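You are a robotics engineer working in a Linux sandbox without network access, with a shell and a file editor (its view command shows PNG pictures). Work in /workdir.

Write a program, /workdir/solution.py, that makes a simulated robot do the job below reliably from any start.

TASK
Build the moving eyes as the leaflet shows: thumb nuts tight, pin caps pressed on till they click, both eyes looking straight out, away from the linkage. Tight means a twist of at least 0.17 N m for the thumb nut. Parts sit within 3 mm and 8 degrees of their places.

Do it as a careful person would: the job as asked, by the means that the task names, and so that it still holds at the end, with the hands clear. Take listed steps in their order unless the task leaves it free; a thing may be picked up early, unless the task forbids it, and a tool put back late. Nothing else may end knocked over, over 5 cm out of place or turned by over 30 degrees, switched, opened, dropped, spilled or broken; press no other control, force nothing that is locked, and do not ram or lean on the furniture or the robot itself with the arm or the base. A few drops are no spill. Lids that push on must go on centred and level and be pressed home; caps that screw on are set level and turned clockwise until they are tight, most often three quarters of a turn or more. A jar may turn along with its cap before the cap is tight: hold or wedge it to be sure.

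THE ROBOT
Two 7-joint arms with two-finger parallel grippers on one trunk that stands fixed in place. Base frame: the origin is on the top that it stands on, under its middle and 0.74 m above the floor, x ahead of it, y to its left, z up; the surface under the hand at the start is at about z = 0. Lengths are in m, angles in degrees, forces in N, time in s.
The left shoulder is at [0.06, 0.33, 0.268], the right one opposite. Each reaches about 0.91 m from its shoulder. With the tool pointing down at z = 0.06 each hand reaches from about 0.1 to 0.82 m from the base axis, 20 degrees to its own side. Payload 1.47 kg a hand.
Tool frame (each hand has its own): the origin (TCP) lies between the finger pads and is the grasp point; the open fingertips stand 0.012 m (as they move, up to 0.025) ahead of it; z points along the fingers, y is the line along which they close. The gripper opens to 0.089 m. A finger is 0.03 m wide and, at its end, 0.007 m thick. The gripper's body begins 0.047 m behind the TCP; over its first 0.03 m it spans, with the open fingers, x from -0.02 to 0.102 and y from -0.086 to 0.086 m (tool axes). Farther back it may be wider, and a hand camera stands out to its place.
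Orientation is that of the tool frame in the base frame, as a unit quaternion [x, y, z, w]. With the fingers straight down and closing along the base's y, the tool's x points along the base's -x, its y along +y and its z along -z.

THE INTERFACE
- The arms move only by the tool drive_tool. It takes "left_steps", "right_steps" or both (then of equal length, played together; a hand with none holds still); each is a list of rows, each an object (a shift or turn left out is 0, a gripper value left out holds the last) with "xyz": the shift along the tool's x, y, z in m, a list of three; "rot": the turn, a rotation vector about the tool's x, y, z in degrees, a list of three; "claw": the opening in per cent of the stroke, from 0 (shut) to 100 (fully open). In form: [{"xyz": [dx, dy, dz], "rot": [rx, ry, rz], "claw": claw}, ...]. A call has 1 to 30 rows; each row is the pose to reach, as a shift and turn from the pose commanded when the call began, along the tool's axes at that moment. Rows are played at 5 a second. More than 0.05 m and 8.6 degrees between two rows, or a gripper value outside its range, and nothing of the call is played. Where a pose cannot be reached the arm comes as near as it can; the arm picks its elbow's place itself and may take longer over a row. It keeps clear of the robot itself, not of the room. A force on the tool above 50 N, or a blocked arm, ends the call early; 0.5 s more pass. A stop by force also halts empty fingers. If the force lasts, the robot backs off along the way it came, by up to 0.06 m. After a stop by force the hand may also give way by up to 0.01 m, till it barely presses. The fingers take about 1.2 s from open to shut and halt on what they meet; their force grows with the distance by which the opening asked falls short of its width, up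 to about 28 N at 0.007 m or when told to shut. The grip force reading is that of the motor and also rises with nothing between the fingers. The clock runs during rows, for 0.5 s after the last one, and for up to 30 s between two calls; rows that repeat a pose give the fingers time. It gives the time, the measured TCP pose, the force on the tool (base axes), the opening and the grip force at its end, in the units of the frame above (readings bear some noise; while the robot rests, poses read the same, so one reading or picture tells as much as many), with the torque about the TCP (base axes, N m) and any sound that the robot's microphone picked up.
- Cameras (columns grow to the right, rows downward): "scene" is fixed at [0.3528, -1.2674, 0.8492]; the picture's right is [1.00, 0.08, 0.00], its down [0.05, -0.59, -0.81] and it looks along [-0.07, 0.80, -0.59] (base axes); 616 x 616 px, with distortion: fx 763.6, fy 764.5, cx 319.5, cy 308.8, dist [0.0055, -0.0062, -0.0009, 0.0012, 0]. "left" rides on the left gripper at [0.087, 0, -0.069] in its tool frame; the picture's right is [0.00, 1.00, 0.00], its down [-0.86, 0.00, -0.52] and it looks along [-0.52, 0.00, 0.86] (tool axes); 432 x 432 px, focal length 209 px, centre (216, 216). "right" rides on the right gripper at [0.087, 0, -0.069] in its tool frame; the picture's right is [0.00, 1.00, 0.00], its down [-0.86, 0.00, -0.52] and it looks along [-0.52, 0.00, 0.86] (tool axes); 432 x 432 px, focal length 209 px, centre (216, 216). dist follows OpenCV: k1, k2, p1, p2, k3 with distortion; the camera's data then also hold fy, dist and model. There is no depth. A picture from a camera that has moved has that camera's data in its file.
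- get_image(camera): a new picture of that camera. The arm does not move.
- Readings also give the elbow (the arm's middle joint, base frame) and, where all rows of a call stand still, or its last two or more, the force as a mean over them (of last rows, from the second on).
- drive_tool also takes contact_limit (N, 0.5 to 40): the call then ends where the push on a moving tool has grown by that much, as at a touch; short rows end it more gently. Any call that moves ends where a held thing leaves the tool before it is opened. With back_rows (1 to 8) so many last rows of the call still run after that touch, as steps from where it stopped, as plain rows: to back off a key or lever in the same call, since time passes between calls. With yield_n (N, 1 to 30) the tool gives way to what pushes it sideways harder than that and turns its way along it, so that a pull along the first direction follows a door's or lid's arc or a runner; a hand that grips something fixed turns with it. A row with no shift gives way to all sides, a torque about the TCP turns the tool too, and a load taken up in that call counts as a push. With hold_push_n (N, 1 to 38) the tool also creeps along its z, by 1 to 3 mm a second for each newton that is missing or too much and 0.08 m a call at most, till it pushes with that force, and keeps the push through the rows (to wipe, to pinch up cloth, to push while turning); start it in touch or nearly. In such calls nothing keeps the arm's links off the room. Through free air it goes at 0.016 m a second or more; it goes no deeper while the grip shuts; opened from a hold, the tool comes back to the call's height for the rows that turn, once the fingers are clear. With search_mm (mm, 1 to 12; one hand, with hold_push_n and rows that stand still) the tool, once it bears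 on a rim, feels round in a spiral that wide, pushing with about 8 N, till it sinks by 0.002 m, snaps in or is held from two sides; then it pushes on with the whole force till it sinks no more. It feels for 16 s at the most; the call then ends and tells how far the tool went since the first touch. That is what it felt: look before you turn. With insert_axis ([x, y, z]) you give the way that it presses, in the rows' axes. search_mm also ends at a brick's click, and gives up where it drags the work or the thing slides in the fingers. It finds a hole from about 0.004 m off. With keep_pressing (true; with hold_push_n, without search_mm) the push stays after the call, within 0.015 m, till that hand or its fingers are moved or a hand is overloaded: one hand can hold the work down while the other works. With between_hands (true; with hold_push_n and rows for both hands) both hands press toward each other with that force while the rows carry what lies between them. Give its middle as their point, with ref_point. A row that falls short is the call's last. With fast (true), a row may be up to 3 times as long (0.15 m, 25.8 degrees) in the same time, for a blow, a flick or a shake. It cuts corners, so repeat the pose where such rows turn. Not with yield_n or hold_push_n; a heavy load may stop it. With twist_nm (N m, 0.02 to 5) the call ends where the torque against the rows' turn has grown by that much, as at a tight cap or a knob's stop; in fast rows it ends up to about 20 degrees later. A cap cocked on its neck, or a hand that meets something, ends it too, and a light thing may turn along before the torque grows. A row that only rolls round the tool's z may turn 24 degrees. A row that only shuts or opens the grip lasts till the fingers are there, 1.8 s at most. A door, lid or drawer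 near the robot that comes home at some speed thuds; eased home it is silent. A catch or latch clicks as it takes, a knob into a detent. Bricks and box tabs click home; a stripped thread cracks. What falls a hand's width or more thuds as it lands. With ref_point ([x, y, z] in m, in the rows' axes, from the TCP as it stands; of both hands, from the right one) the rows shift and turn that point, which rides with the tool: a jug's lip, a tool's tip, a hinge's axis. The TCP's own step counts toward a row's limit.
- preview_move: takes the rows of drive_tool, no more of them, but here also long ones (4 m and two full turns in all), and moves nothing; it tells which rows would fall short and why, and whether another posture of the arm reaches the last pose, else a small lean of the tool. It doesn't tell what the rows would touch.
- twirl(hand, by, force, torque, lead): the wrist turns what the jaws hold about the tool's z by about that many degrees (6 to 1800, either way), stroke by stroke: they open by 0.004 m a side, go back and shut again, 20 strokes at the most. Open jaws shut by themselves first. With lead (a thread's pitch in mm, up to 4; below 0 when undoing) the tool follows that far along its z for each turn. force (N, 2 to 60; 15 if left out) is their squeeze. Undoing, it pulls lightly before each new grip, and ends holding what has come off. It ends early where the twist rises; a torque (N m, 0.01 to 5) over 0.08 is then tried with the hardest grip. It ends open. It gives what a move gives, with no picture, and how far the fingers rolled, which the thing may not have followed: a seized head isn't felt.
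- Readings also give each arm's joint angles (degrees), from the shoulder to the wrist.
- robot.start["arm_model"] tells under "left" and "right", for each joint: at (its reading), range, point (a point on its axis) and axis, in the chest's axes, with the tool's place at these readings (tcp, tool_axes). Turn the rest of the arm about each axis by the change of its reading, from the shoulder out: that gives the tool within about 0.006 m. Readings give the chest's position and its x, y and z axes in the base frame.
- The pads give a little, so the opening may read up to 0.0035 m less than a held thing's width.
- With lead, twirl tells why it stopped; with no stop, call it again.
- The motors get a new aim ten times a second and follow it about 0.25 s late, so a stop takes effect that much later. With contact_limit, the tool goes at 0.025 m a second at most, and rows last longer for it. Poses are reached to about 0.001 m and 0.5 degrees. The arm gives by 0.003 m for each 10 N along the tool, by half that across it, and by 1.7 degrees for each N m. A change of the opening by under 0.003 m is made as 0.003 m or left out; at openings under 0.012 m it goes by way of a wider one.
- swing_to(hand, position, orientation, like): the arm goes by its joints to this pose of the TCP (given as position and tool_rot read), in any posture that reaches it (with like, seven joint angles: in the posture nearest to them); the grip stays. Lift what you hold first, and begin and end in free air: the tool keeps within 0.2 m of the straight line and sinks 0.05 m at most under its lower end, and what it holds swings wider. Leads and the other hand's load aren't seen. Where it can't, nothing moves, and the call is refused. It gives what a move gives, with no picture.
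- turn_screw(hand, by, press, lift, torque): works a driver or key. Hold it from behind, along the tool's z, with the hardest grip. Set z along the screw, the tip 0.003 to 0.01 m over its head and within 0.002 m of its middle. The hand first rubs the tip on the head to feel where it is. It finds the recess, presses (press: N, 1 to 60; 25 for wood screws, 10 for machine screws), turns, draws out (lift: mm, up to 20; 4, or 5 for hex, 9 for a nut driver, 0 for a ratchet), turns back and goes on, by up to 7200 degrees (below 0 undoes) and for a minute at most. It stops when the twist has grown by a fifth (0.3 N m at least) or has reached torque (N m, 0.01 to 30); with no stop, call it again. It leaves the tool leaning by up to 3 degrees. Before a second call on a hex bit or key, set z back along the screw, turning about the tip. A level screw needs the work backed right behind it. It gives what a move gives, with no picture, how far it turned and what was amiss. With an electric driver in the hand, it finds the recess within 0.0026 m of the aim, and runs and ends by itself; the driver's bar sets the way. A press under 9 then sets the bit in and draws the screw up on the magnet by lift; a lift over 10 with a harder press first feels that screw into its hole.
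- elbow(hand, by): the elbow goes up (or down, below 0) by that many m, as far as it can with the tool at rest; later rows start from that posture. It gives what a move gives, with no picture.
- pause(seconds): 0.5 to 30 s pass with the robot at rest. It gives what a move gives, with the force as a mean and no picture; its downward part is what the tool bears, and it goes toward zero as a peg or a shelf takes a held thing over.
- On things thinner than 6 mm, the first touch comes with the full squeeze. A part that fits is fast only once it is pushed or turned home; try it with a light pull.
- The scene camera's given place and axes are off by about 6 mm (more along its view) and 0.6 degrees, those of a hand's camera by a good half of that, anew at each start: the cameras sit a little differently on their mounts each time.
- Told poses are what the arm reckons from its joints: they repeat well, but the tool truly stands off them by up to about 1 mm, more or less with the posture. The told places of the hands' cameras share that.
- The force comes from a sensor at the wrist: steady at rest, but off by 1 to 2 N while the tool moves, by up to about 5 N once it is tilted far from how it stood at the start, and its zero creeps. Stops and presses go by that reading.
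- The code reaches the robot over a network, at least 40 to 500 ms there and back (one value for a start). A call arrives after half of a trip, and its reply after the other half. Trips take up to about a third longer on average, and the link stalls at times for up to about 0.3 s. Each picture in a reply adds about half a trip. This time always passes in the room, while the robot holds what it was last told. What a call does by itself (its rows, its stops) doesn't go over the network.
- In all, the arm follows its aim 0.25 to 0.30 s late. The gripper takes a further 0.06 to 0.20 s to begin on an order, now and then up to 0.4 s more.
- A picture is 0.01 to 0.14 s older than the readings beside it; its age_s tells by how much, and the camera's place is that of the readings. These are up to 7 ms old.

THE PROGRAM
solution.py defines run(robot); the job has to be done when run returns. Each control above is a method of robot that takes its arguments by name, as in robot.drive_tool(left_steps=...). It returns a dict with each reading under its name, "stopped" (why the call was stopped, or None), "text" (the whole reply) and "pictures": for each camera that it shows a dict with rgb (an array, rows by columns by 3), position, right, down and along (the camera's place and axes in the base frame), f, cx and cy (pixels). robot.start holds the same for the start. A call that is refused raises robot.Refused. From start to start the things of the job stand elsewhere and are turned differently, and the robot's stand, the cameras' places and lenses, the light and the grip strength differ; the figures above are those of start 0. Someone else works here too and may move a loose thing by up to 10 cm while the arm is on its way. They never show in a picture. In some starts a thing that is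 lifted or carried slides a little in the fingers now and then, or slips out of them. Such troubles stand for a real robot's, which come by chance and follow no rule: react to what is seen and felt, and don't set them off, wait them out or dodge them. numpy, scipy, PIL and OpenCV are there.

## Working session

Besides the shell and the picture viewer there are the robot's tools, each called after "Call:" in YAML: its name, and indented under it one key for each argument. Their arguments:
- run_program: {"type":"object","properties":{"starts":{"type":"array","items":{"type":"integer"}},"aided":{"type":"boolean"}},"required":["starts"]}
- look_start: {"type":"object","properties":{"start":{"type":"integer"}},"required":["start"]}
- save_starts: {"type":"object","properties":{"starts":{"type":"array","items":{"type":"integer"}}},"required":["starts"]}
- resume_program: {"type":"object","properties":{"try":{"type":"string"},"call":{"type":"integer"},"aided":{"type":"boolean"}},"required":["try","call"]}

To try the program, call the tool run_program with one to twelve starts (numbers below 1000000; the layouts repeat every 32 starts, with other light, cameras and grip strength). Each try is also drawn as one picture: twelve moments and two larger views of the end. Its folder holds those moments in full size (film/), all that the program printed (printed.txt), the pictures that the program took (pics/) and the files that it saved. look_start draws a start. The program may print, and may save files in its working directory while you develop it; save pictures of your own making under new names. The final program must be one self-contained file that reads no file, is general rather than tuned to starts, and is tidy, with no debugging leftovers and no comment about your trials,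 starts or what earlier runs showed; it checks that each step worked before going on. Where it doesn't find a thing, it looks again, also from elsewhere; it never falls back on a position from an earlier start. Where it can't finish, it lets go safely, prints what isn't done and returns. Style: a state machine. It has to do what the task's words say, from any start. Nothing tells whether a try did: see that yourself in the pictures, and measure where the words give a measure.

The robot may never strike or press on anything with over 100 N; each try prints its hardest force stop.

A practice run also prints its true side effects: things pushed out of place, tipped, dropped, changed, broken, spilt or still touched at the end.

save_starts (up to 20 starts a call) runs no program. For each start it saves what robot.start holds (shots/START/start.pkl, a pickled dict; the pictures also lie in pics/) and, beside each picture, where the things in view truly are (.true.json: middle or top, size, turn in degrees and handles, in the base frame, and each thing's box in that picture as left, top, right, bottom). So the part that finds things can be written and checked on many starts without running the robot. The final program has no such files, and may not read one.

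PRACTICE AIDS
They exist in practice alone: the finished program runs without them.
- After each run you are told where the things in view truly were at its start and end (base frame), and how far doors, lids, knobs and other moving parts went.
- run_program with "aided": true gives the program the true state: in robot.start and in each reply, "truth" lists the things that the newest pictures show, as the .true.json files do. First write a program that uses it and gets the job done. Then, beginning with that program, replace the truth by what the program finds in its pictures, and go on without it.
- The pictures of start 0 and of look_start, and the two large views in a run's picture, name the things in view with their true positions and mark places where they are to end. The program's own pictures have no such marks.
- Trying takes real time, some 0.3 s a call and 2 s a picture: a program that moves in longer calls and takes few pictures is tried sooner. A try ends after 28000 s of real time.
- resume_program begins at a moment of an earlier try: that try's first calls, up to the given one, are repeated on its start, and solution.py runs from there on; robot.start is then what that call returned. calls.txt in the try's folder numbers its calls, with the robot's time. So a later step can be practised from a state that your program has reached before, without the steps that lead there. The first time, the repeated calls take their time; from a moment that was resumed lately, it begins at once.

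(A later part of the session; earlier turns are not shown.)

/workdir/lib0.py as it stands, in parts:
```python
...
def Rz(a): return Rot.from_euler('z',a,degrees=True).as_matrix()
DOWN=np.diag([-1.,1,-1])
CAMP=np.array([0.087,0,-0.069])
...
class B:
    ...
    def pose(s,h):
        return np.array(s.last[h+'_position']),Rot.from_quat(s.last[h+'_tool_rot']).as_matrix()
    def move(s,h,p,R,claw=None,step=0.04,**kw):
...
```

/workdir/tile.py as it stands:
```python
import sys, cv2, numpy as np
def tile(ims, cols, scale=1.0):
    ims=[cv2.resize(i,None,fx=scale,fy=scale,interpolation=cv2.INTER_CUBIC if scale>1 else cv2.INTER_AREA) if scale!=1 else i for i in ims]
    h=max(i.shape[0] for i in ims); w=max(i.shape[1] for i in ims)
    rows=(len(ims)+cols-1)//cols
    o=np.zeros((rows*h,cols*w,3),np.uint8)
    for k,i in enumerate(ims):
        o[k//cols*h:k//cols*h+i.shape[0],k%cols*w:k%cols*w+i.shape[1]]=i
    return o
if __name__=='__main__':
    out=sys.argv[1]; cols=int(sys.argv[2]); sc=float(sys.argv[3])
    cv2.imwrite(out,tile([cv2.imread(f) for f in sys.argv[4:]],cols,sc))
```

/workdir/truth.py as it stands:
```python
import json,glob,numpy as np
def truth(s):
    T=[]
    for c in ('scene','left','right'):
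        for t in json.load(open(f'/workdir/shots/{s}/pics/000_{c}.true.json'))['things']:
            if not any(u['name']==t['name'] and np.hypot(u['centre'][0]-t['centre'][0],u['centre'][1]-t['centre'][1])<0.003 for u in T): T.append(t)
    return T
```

Call:
run_program:
  starts: [0]
  aided: true

```text
start 0: the program ran to its end; ended at 18 s after 24 calls; force stops 0; side effects: none; picture: runs/004_start0/film.png
truly, at the start (base frame, m): eye drive plate middle [0.381, -0.175, 0.024], turned -135.0 degrees; white spacer middle [0.488, -0.27, 0.009], turned -58.0 degrees; blue eye lever middle [0.179, -0.185, 0.013], turned -145.0 degrees; eyeball middle [0.183, -0.055, 0.017], turned 155.0 degrees; white spacer middle [0.05, -0.059, 0.009], turned -84.0 degrees; blue eye lever middle [0.245, 0.13, 0.013], turned -125.0 degrees; eyeball middle [0.244, 0.042, 0.017], turned -54.0 degrees; gear motor middle [0.477, -0.338, 0.017], turned -33.0 degrees; motor strap middle [0.286, -0.379, 0.004], turned -114.0 degrees; orange crank wheel middle [0.557, -0.298, 0.014], turned -108.0 degrees; red tie bar middle [0.165, 0.056, 0.012], turned 49.0 degrees; green link middle [0.573, -0.221, 0.004], turned -27.0 degrees; thumb nut middle [0.405, -0.476, 0.007], turned 68.0 degrees; thumb nut middle [0.71, -0.111, 0.007], turned 164.0 degrees; pin cap middle [0.189, 0.01, 0.007], turned 54.0 degrees; pin cap middle [0.381, -0.388, 0.007], turned -23.0 degrees
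truly, at the end (base frame, m): eye drive plate middle [0.381, -0.175, 0.024], turned -135.0 degrees; white spacer middle [0.488, -0.27, 0.009], turned -58.0 degrees; blue eye lever middle [0.179, -0.185, 0.013], turned -145.0 degrees; eyeball middle [0.183, -0.055, 0.017], turned 155.0 degrees; white spacer middle [0.05, -0.059, 0.009], turned -84.0 degrees; blue eye lever middle [0.245, 0.13, 0.013], turned -125.0 degrees; eyeball middle [0.244, 0.042, 0.017], turned -54.0 degrees; gear motor middle [0.477, -0.338, 0.017], turned -33.0 degrees; motor strap middle [0.286, -0.379, 0.004], turned -114.0 degrees; orange crank wheel middle [0.557, -0.298, 0.014], turned -108.0 degrees; red tie bar middle [0.165, 0.056, 0.012], turned 49.0 degrees; green link middle [0.573, -0.221, 0.004], turned -27.0 degrees; thumb nut middle [0.405, -0.476, 0.007], turned 68.0 degrees; thumb nut middle [0.71, -0.111, 0.007], turned 164.0 degrees; pin cap middle [0.189, 0.01, 0.007], turned 54.0 degrees; pin cap middle [0.381, -0.388, 0.007], turned -23.0 degrees
chest position', 'chest axes', 'truth', 'pictures']) dict_keys([])
t: 16.4
left_position: [0.4957, -0.0287, 0.0883]
left_tool_rot: [-0.36, 0.899, 0.076, 0.237]
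left_ft_force: [0.2, 0.2, 0.1]
left_torque: [0.0, 0.04, -0.02]
left_grip_width: 0.0887
left_gripper_force: 0.0
left_joint angles: [12.6, 36.7, 44.0, 103.4, -60.9, 66.5, -50.5]
left_elbow: [0.2529, 0.2499, 0.48]
right_position: [0.4266, -0.5079, 0.3079]
right_tool_rot: [0.0, 1.0, 0.0, 0.0]
right_ft_force: [0.0, -0.2, 0.0]
right_torque: [0.03, 0.0, 0.01]
right_grip_width: 0.0887
right_gripper_force: 0.0
right_joint angles: [-63.7, -16.9, 32.9, 118.1, 9.3, 76.4, 145.9]
right_elbow: [0.0659, -0.2789, 0.5612]
left joints allow a turn about the tool's z of: [130.0, -230.0]
chest position: [-0.0, -0.0, 0.2678]
chest axes: [[1.0, 0.0, 0.0], [0.0, 1.0, 0.0], [0.0, 0.0, 1.0]]
dict_keys(['stopped', 'text', 't', 'left_position', 'left_tool_rot', 'left_ft_force', 'left_torque', 'left_grip_width', 'left_gripper_force', 'left_joint angles', 'left_elbow', 'right_position', 'right_tool_rot', 'right_ft_force', 'right_torque', 'right_grip_width', 'right_gripper_force', 'right_joint angles', 'right_elbow', "left joints allow a turn about the tool's z of", 'chest position', 'chest axes', 'truth', 'pictures']) dict_keys([])
t: 17.7
left_position: [0.566, -0.1097, 0.089]
left_tool_rot: [-0.359, 0.9, 0.075, 0.237]
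left_ft_force: [0.1, 0.2, 0.3]
left_torque: [-0.01, 0.02, -0.01]
left_grip_width: 0.0887
left_gripper_force: 0.0
left_joint angles: [27.1, 55.1, 38.4, 69.9, -62.3, 76.5, -60.3]
left_elbow: [0.28, 0.1809, 0.4022]
right_position: [0.4266, -0.5081, 0.3078]
right_tool_rot: [0.0, 1.0, 0.0, 0.0]
right_ft_force: [-0.1, -0.3, 0.0]
right_torque: [0.04, -0.02, 0.0]
right_grip_width: 0.0887
right_gripper_force: 0.1
right_joint angles: [-63.7, -16.9, 32.9, 118.1, 9.3, 76.4, 145.9]
right_elbow: [0.0659, -0.2789, 0.5612]
left joints allow a turn about the tool's z of: [110.0, -240.0]
chest position: [-0.0, -0.0, 0.2678]
chest axes: [[1.0, -0.0001, 0.0], [0.0001, 1.0, 0.0], [0.0, 0.0, 1.0]]
dict_keys(['stopped', 'text', 't', 'left_position', 'left_tool_rot', 'left_ft_force', 'left_torque', 'left_grip_width', 'left_gripper_force', 'left_joint angles', 'left_elbow', 'right_position', 'right_tool_rot', 'right_ft_force', 'right_torque', 'right_grip_width', 'right_gripper_force', 'right_joint angles', 'right_elbow', "left joints allow a turn about the tool's z of", 'chest position', 'chest axes', 'truth', 'pictures']) dict_keys([])
```

```bash
cd /workdir; ls runs/004_start0 runs/004_start0/pics; cat runs/004_start0/calls.txt | head -5 | cut -c1-300; cd runs/004_start0/pics; F=$(ls *left.png | tail -12); python3 - $F <<'EOF'
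import sys,cv2
sys.path.insert(0,'/workdir')
from tile import tile
ims=[cv2.rotate(cv2.imread(f),cv2.ROTATE_180) for f in sys.argv[1:]]
cv2.imwrite('/workdir/tmp/a.png',tile(ims,4))
EOF
```

```text
runs/004_start0:
calls.txt
film
film.png
pics
printed.txt
solution.py

runs/004_start0/pics:
000_left.json
000_left.png
000_right.json
000_right.png
000_scene.json
000_scene.png
002_left.json
002_left.png
004_left.json
004_left.png
006_left.json
006_left.png
009_left.json
009_left.png
011_left.json
011_left.png
013_left.json
013_left.png
015_left.json
015_left.png
018_left.json
018_left.png
020_left.json
020_left.png
022_left.json
022_left.png
024_left.json
024_left.png
027_left.json
027_left.png
1 2.1 s drive_tool
2 2.2 s get_image
3 3.6 s drive_tool
4 3.6 s get_image
5 4.9 s drive_tool
```

View /workdir/tmp/a.png

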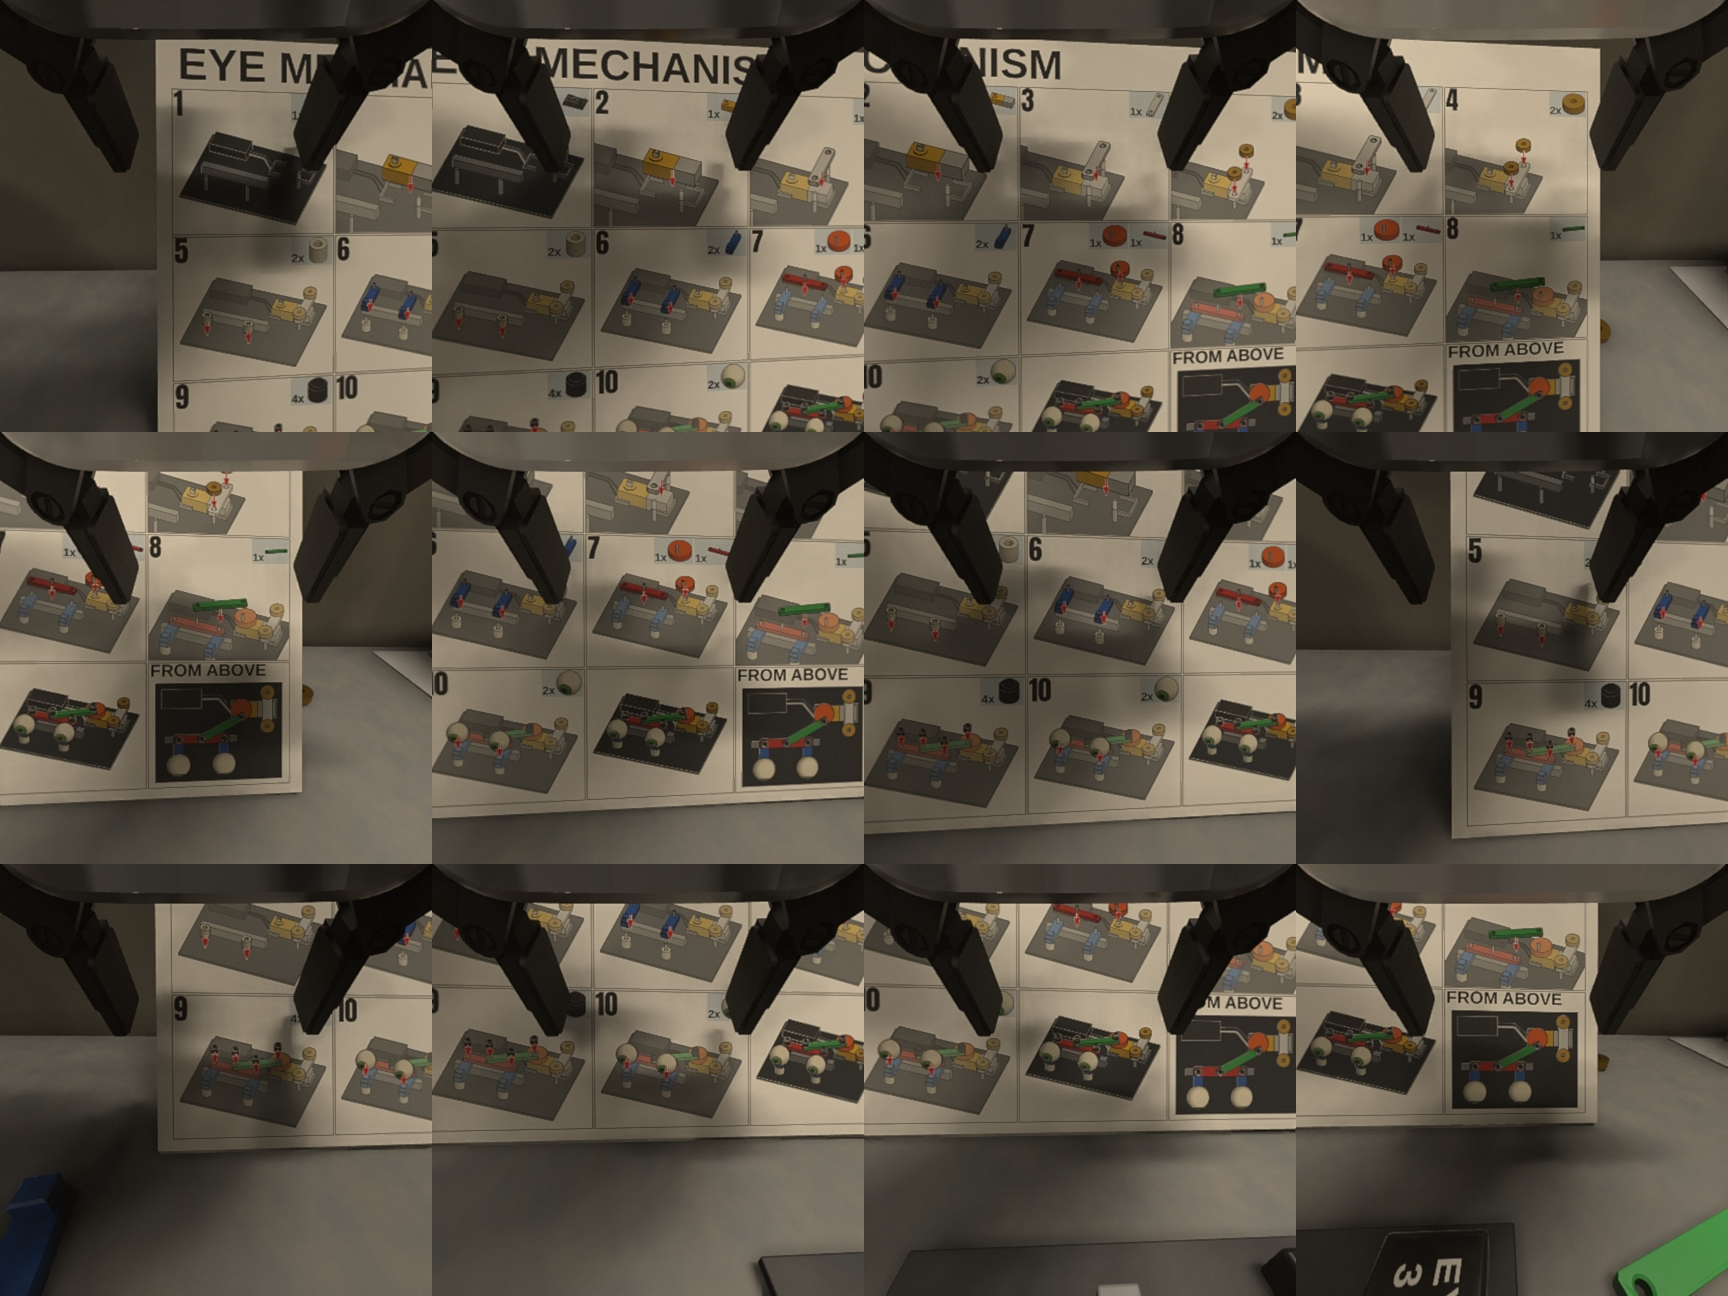

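View /workdir/runs/004_start0/film.png

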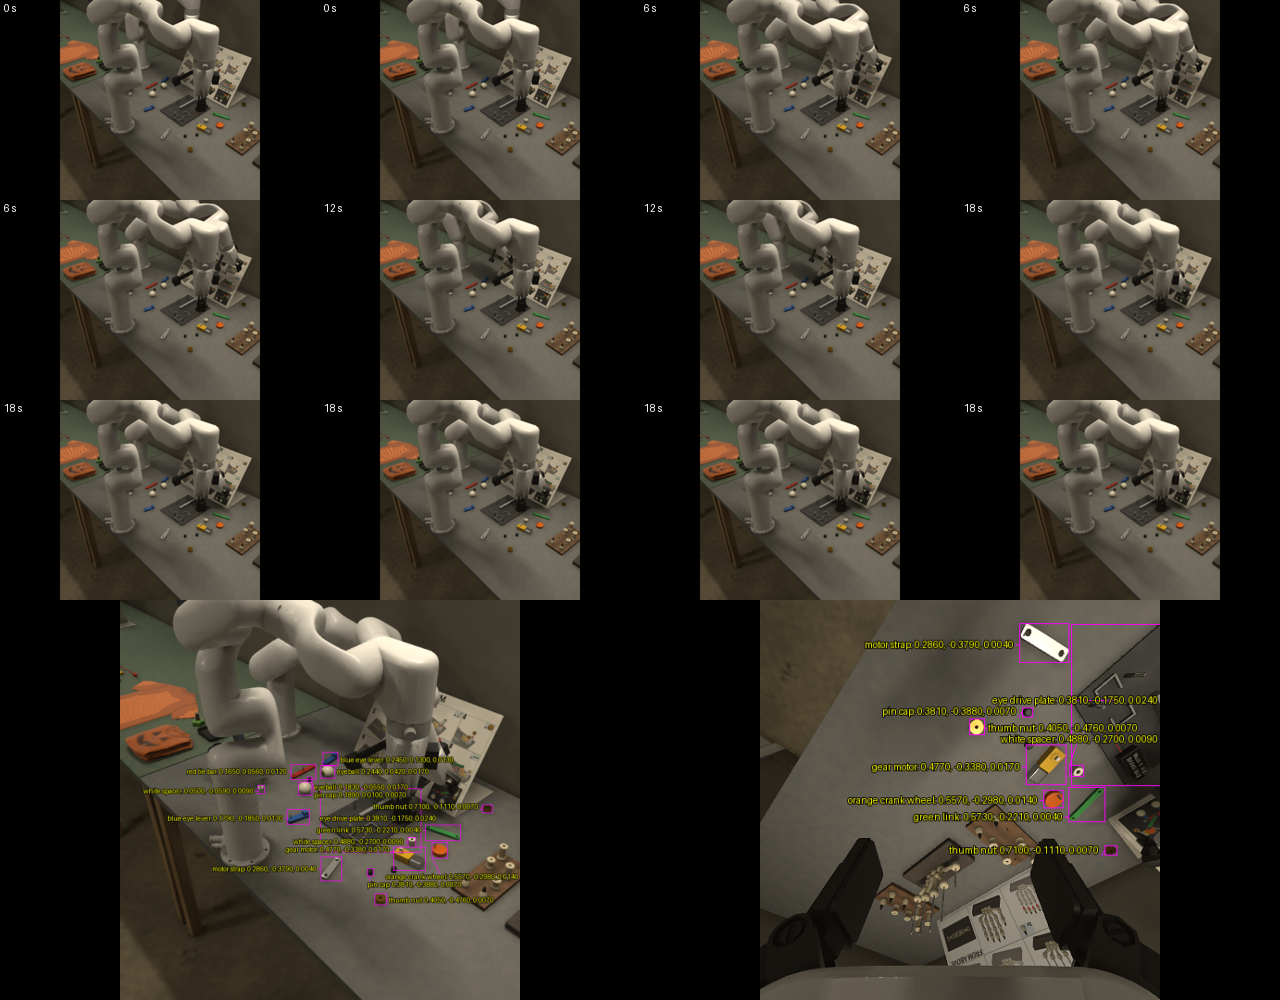

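```bash
cd /workdir/runs/004_start0/pics; python3 - <<'EOF'
import sys,cv2,glob,numpy as np
sys.path.insert(0,'/workdir')
from tile import tile
F=sorted(glob.glob('*left.png'))[1:]
ims=[cv2.rotate(cv2.imread(f),cv2.ROTATE_180) for f in F]
def c(i,x,y,w=160,h=140):
    a=ims[i][y:y+h,x:x+w].astype(float); a=255*(a/190).clip(0,1)**0.7
    return cv2.resize(a.astype(np.uint8),None,fx=3.6,fy=3.6,interpolation=cv2.INTER_LANCZOS4)
cv2.imwrite('/workdir/tmp/a.png',tile([c(1,160,90),c(2,155,88),c(3,145,85),c(0,172,232),c(1,160,225),c(2,155,218),c(3,145,212),c(8,172,135),c(9,160,130)],3))
def c2(i,x,y,w=150,h=130):
    a=ims[i][y:y+h,x:x+w].astype(float); a=255*(a/190).clip(0,1)**0.7
    return cv2.resize(a.astype(np.uint8),None,fx=6,fy=6,interpolation=cv2.INTER_LANCZOS4)
cv2.imwrite('/workdir/tmp/b.png',tile([c2(10,152,130),c2(11,147,128)],2))
EOF
```

```text
(no output)
```

View /workdir/tmp/a.png

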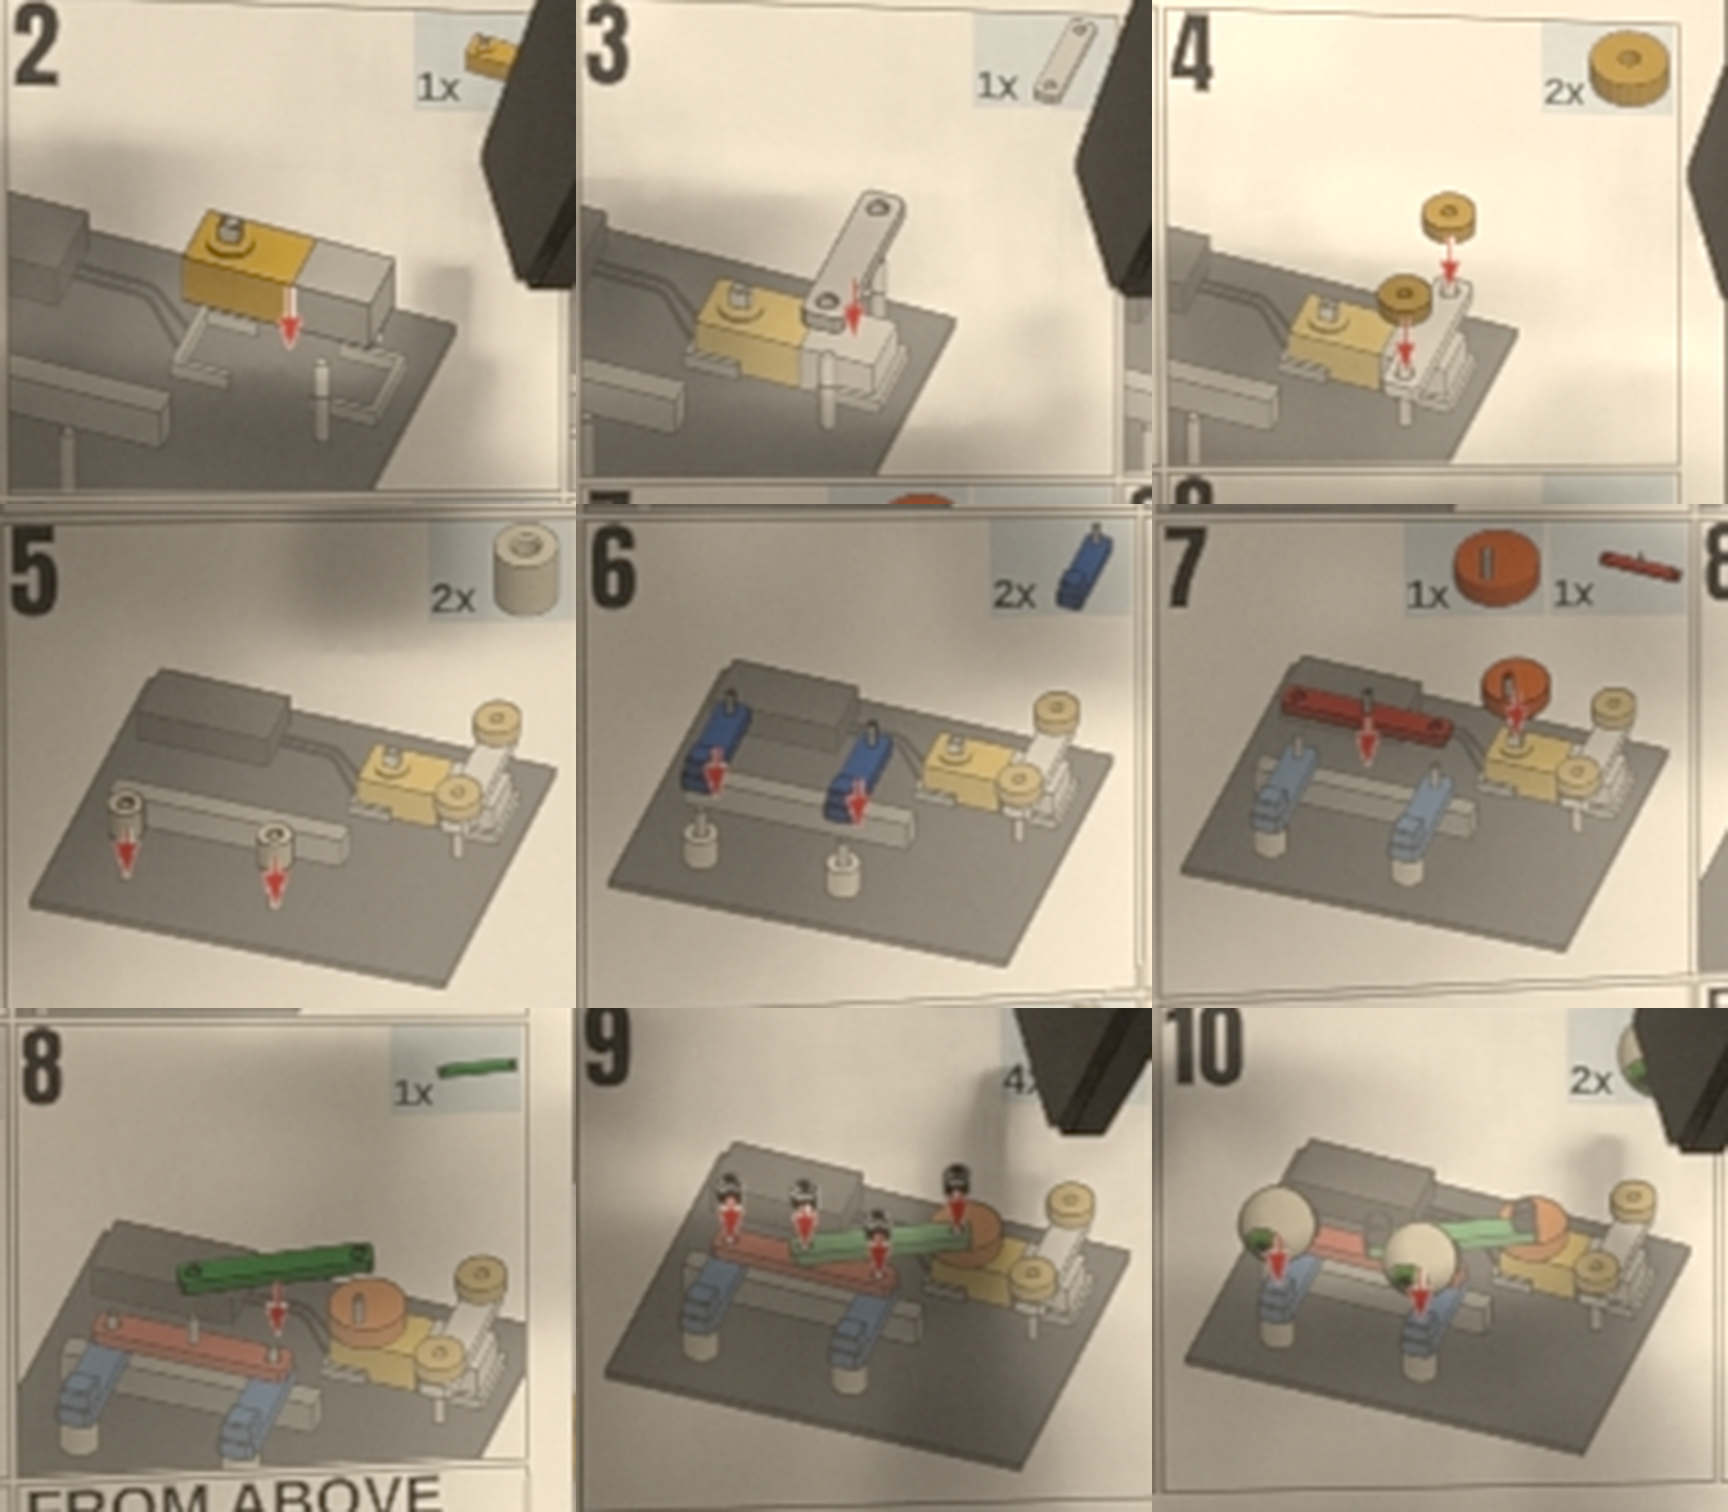

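View /workdir/tmp/b.png

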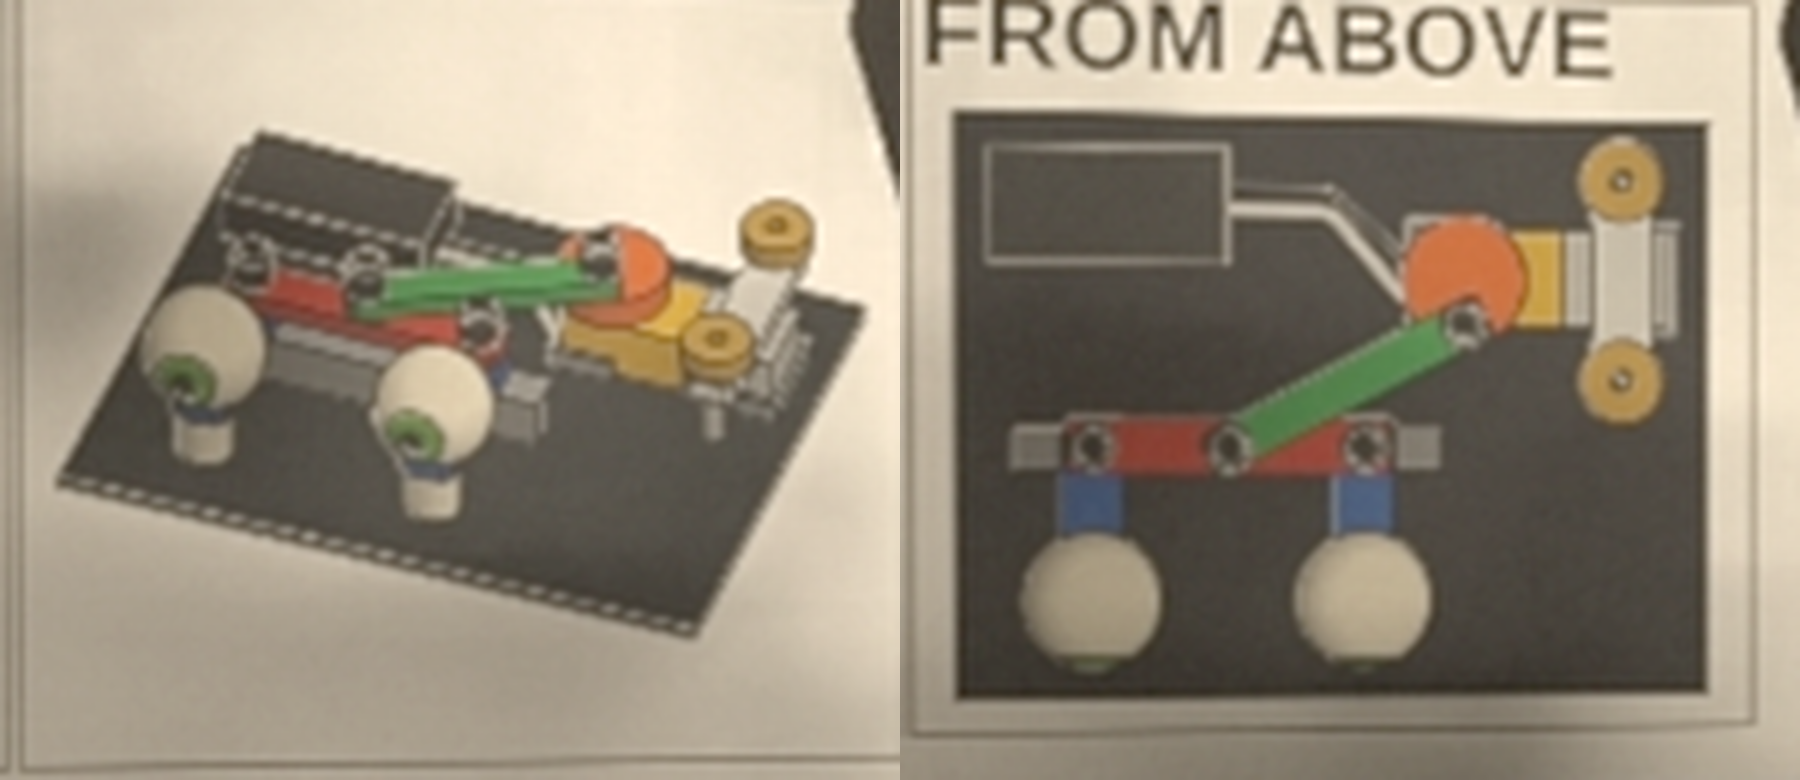

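```bash
cd /workdir; python3 -c "
from truth import *
for t in truth(13): print(t['name'],t['centre'],t['yaw'])
import pickle
st=pickle.load(open('shots/13/start.pkl','rb')); print(st['text'])
"
cat lib0.py > solution.py; cat >> solution.py <<'EOF'
def run(robot):
    b=B(robot)
    T=robot.start['truth']
    if isinstance(T,dict): T=T['things']
    print(T[0])
    def get(n): return [t for t in T if t['name']==n]
    def view(h,tgt,yaw,dist=0.10,back=0.075,tag=''):
        R=Rz(yaw)@DOWN
        cam=np.array(tgt)+np.array([0,0,dist])+R[:,0]*back
        p=cam-R@CAMP
        p0,_=b.pose(h)
        r=b.move(h,p,R)
        robot.pause(seconds=0.5)
        r=robot.get_image(camera=h)
        print(tag,r['t'],r['stopped'],np.round(np.array(r[h+'_position'])-p,4),r[h+'_joint angles'])
    b.move('left',[0.2,0.4,0.35],DOWN)
    P=np.array(get('eye drive plate')[0]['centre']); P[2]=0
    for yaw in (-40,0,45,90):
        view('right',P,yaw,0.19,0.05,'plate')
    for d in ([0.05,-0.07],[0.05,0.07],[-0.05,0.07],[-0.05,-0.07]):
        for yaw in (0,60):
            view('right',P+[d[0],d[1],0],yaw,0.145,0.06,'plate')
    for n in ['gear motor','motor strap','orange crank wheel','green link','thumb nut','blue eye lever','red tie bar','white spacer','pin cap']:
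        t=min(get(n),key=lambda t:t['centre'][1]+abs(t['centre'][0]-0.35))
        c=np.array(t['centre']);c[2]=0
        p0,R0=b.pose('right'); b.move('right',[p0[0],p0[1],0.12],R0); b.move('right',[c[0],c[1],0.12],DOWN)
        view('right',c,0,0.125,0.0,n)
        view('right',c,0,0.125,0.08,n)
        view('right',c,60,0.125,0.08,n)
EOF
```

```text
eye drive plate [0.346, -0.149, 0.024] -90.0
white spacer [0.33, 0.034, 0.009] 32.0
blue eye lever [0.163, -0.157, 0.013] 46.0
eyeball [0.484, -0.239, 0.017] 43.0
white spacer [0.447, 0.146, 0.009] -122.0
blue eye lever [0.466, 0.006, 0.013] -84.0
eyeball [0.541, 0.118, 0.017] 109.0
gear motor [0.168, -0.282, 0.017] -83.0
motor strap [0.494, -0.097, 0.004] 80.0
orange crank wheel [0.408, -0.35, 0.014] -24.0
red tie bar [0.251, 0.133, 0.012] 89.0
green link [0.477, -0.379, 0.004] -75.0
thumb nut [0.364, -0.411, 0.007] -14.0
thumb nut [0.59, -0.412, 0.007] -148.0
pin cap [0.381, 0.07, 0.007] 169.0
pin cap [0.395, 0.215, 0.007] -164.0
t: 0.0
left_position: [0.3903, 0.0315, 0.3331]
left_tool_rot: [0.0, 1.0, 0.0, 0.0]
left_ft_force: [0.0, 0.0, 0.0]
left_torque: [0.0, 0.0, 0.0]
left_grip_width: 0.0888
left_gripper_force: 0.2
left_joint angles: [32.5, -6.7, 9.0, 107.0, 1.1, 79.7, -138.8]
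left_elbow: [0.0701, 0.314, 0.5649]
right_position: [0.4473, -0.4244, 0.2961]
right_tool_rot: [0.0, 1.0, 0.0, 0.0]
right_ft_force: [0.0, 0.0, 0.0]
right_torque: [0.0, 0.0, 0.0]
right_grip_width: 0.0888
right_gripper_force: 0.0
right_joint angles: [-67.6, -23.5, 45.3, 121.2, 17.0, 76.4, 151.2]
right_elbow: [0.0632, -0.2392, 0.551]
chest position: [-0.0, -0.0001, 0.2682]
chest axes: [[1.0, 0.0, 0.0], [0.0, 1.0, 0.0], [0.0, 0.0, 1.0]]
```

Call:
run_program:
  starts: [13]
  aided: true

```text
start 13: the program crashed; ended at 7 s after 4 calls; force stops 0; side effects: none; picture: runs/005_start13/film.png
truly, at the start (base frame, m): eye drive plate middle [0.346, -0.149, 0.024], turned -90.0 degrees; white spacer middle [0.33, 0.034, 0.009], turned 32.0 degrees; blue eye lever middle [0.163, -0.157, 0.013], turned 46.0 degrees; eyeball middle [0.484, -0.239, 0.017], turned 43.0 degrees; white spacer middle [0.447, 0.146, 0.009], turned -122.0 degrees; blue eye lever middle [0.466, 0.006, 0.013], turned -84.0 degrees; eyeball middle [0.541, 0.118, 0.017], turned 109.0 degrees; gear motor middle [0.168, -0.282, 0.017], turned -83.0 degrees; motor strap middle [0.494, -0.097, 0.004], turned 80.0 degrees; orange crank wheel middle [0.408, -0.35, 0.014], turned -24.0 degrees; red tie bar middle [0.251, 0.133, 0.012], turned 89.0 degrees; green link middle [0.477, -0.379, 0.004], turned -75.0 degrees; thumb nut middle [0.364, -0.411, 0.007], turned -14.0 degrees; thumb nut middle [0.59, -0.412, 0.007], turned -148.0 degrees; pin cap middle [0.381, 0.07, 0.007], turned 169.0 degrees; pin cap middle [0.395, 0.215, 0.007], turned -164.0 degrees
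truly, at the end (base frame, m): eye drive plate middle [0.346, -0.149, 0.024], turned -90.0 degrees; white spacer middle [0.33, 0.034, 0.009], turned 32.0 degrees; blue eye lever middle [0.163, -0.157, 0.013], turned 46.0 degrees; eyeball middle [0.484, -0.239, 0.017], turned 43.0 degrees; white spacer middle [0.447, 0.146, 0.009], turned -122.0 degrees; blue eye lever middle [0.466, 0.006, 0.013], turned -84.0 degrees; eyeball middle [0.541, 0.118, 0.017], turned 109.0 degrees; gear motor middle [0.168, -0.282, 0.017], turned -83.0 degrees; motor strap middle [0.494, -0.097, 0.004], turned 80.0 degrees; orange crank wheel middle [0.408, -0.35, 0.014], turned -24.0 degrees; red tie bar middle [0.251, 0.133, 0.012], turned 89.0 degrees; green link middle [0.477, -0.379, 0.004], turned -75.0 degrees; thumb nut middle [0.364, -0.411, 0.007], turned -14.0 degrees; thumb nut middle [0.59, -0.412, 0.007], turned -148.0 degrees; pin cap middle [0.381, 0.07, 0.007], turned 169.0 degrees; pin cap middle [0.395, 0.215, 0.007], turned -164.0 degrees
{'name': 'eye drive plate', 'centre': [0.346, -0.149, 0.024], 'size': [0.225, 0.173, 0.047], 'yaw': -90.0, 'tilt': 0, 'foot_top_z': [0.0, 0.047]}
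Traceback (most recent call last):
  File "solution.py", line 46, in run
    view('right',P,yaw,0.19,0.05,'plate')
    ~~~~^^^^^^^^^^^^^^^^^^^^^^^^^^^^^^^^^
  File "solution.py", line 42, in view
    print(tag,r['t'],r['stopped'],np.round(np.array(r[h+'_position'])-p,4),r[h+'_joint angles'])
              ~^^^^^
KeyError: 't'
```

```bash
cd /workdir; sed -i "s/        r=robot.get_image(camera=h)$/        g=robot.get_image(camera=h)/; s/print(tag,r\['t'\].*/print(tag,r['stopped'],np.abs(np.array(r[h+'_position'])-p).max().round(4),list(g.keys()) if yaw<0 else '')/; s/    print(T\[0\])//" solution.py
```

```text
(no output)
```

Call:
run_program:
  starts: [13]
  aided: true

```text
start 13: the program ran to its end; ended at 137 s after 136 calls; force stops 1, the hardest at 54 N; side effects: none; picture: runs/006_start13/film.png
truly, at the start (base frame, m): eye drive plate middle [0.346, -0.149, 0.024], turned -90.0 degrees; white spacer middle [0.33, 0.034, 0.009], turned 32.0 degrees; blue eye lever middle [0.163, -0.157, 0.013], turned 46.0 degrees; eyeball middle [0.484, -0.239, 0.017], turned 43.0 degrees; white spacer middle [0.447, 0.146, 0.009], turned -122.0 degrees; blue eye lever middle [0.466, 0.006, 0.013], turned -84.0 degrees; eyeball middle [0.541, 0.118, 0.017], turned 109.0 degrees; gear motor middle [0.168, -0.282, 0.017], turned -83.0 degrees; motor strap middle [0.494, -0.097, 0.004], turned 80.0 degrees; orange crank wheel middle [0.408, -0.35, 0.014], turned -24.0 degrees; red tie bar middle [0.251, 0.133, 0.012], turned 89.0 degrees; green link middle [0.477, -0.379, 0.004], turned -75.0 degrees; thumb nut middle [0.364, -0.411, 0.007], turned -14.0 degrees; thumb nut middle [0.59, -0.412, 0.007], turned -148.0 degrees; pin cap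 middle [0.381, 0.07, 0.007], turned 169.0 degrees; pin cap middle [0.395, 0.215, 0.007], turned -164.0 degrees
truly, at the end (base frame, m): eye drive plate middle [0.346, -0.149, 0.024], turned -90.0 degrees; white spacer middle [0.33, 0.034, 0.009], turned 32.0 degrees; blue eye lever middle [0.163, -0.157, 0.013], turned 46.0 degrees; eyeball middle [0.484, -0.239, 0.017], turned 43.0 degrees; white spacer middle [0.447, 0.146, 0.009], turned -122.0 degrees; blue eye lever middle [0.466, 0.006, 0.013], turned -84.0 degrees; eyeball middle [0.541, 0.118, 0.017], turned 109.0 degrees; gear motor middle [0.168, -0.282, 0.017], turned -83.0 degrees; motor strap middle [0.494, -0.097, 0.004], turned 80.0 degrees; orange crank wheel middle [0.408, -0.35, 0.014], turned -24.0 degrees; red tie bar middle [0.251, 0.133, 0.012], turned 89.0 degrees; green link middle [0.477, -0.379, 0.004], turned -75.0 degrees; thumb nut middle [0.364, -0.411, 0.007], turned -14.0 degrees; thumb nut middle [0.59, -0.412, 0.007], turned -148.0 degrees; pin cap middle [0.381, 0.07, 0.007], turned 169.0 degrees; pin cap middle [0.395, 0.215, 0.007], turned -164.0 degrees
plate None 0.0428 ['stopped', 'text', 'taken', 'truth', 'pictures']
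plate None 0.0651 
plate None 0.0914 
plate None 0.1022 
plate None 0.0013 
plate None 0.0011 
plate None 0.0003 
plate None 0.0006 
plate None 0.0007 
plate None 0.0006 
plate None 0.0014 
plate None 0.0006 
gear motor None 0.0202 
gear motor None 0.0688 
gear motor None 0.0723 
motor strap stopped in row 3 (right hand): the force on the tool passed its limit at 54 N (the readings are from after the stop); the commanded pose is now the measured one 0.0109 
motor strap None 0.0009 
motor strap None 0.0004 
orange crank wheel None 0.0011 
orange crank wheel None 0.0011 
orange crank wheel None 0.0007 
green link None 0.0013 
green link None 0.0009 
green link None 0.0003 
thumb nut None 0.0018 
thumb nut None 0.0008 
thumb nut None 0.0002 
blue eye lever None 0.0641 
blue eye lever None 0.0641 
blue eye lever None 0.0553 
red tie bar None 0.1674 
red tie bar None 0.1675 
red tie bar None 0.1736 
white spacer None 0.1891 
white spacer None 0.1091 
white spacer None 0.1056 
pin cap None 0.2401 
pin cap None 0.1601 
pin cap None 0.1566
```

```bash
cd /workdir; ls runs/006_start13/pics | grep png | wc -l; ls runs/006_start13/film; F=$(ls runs/006_start13/pics/*right.png | tail -n +2); python3 tile.py tmp/a.png 4 1 $(echo "$F" | head -12); python3 tile.py tmp/b.png 4 1 $(echo "$F" | tail -n +16 | head -12)
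```

```text
42
00_0s.png
01_10s.png
02_21s.png
03_35s.png
04_46s.png
05_58s.png
06_75s.png
07_88s.png
08_100s.png
09_113s.png
10_126s.png
11_137s.png
```

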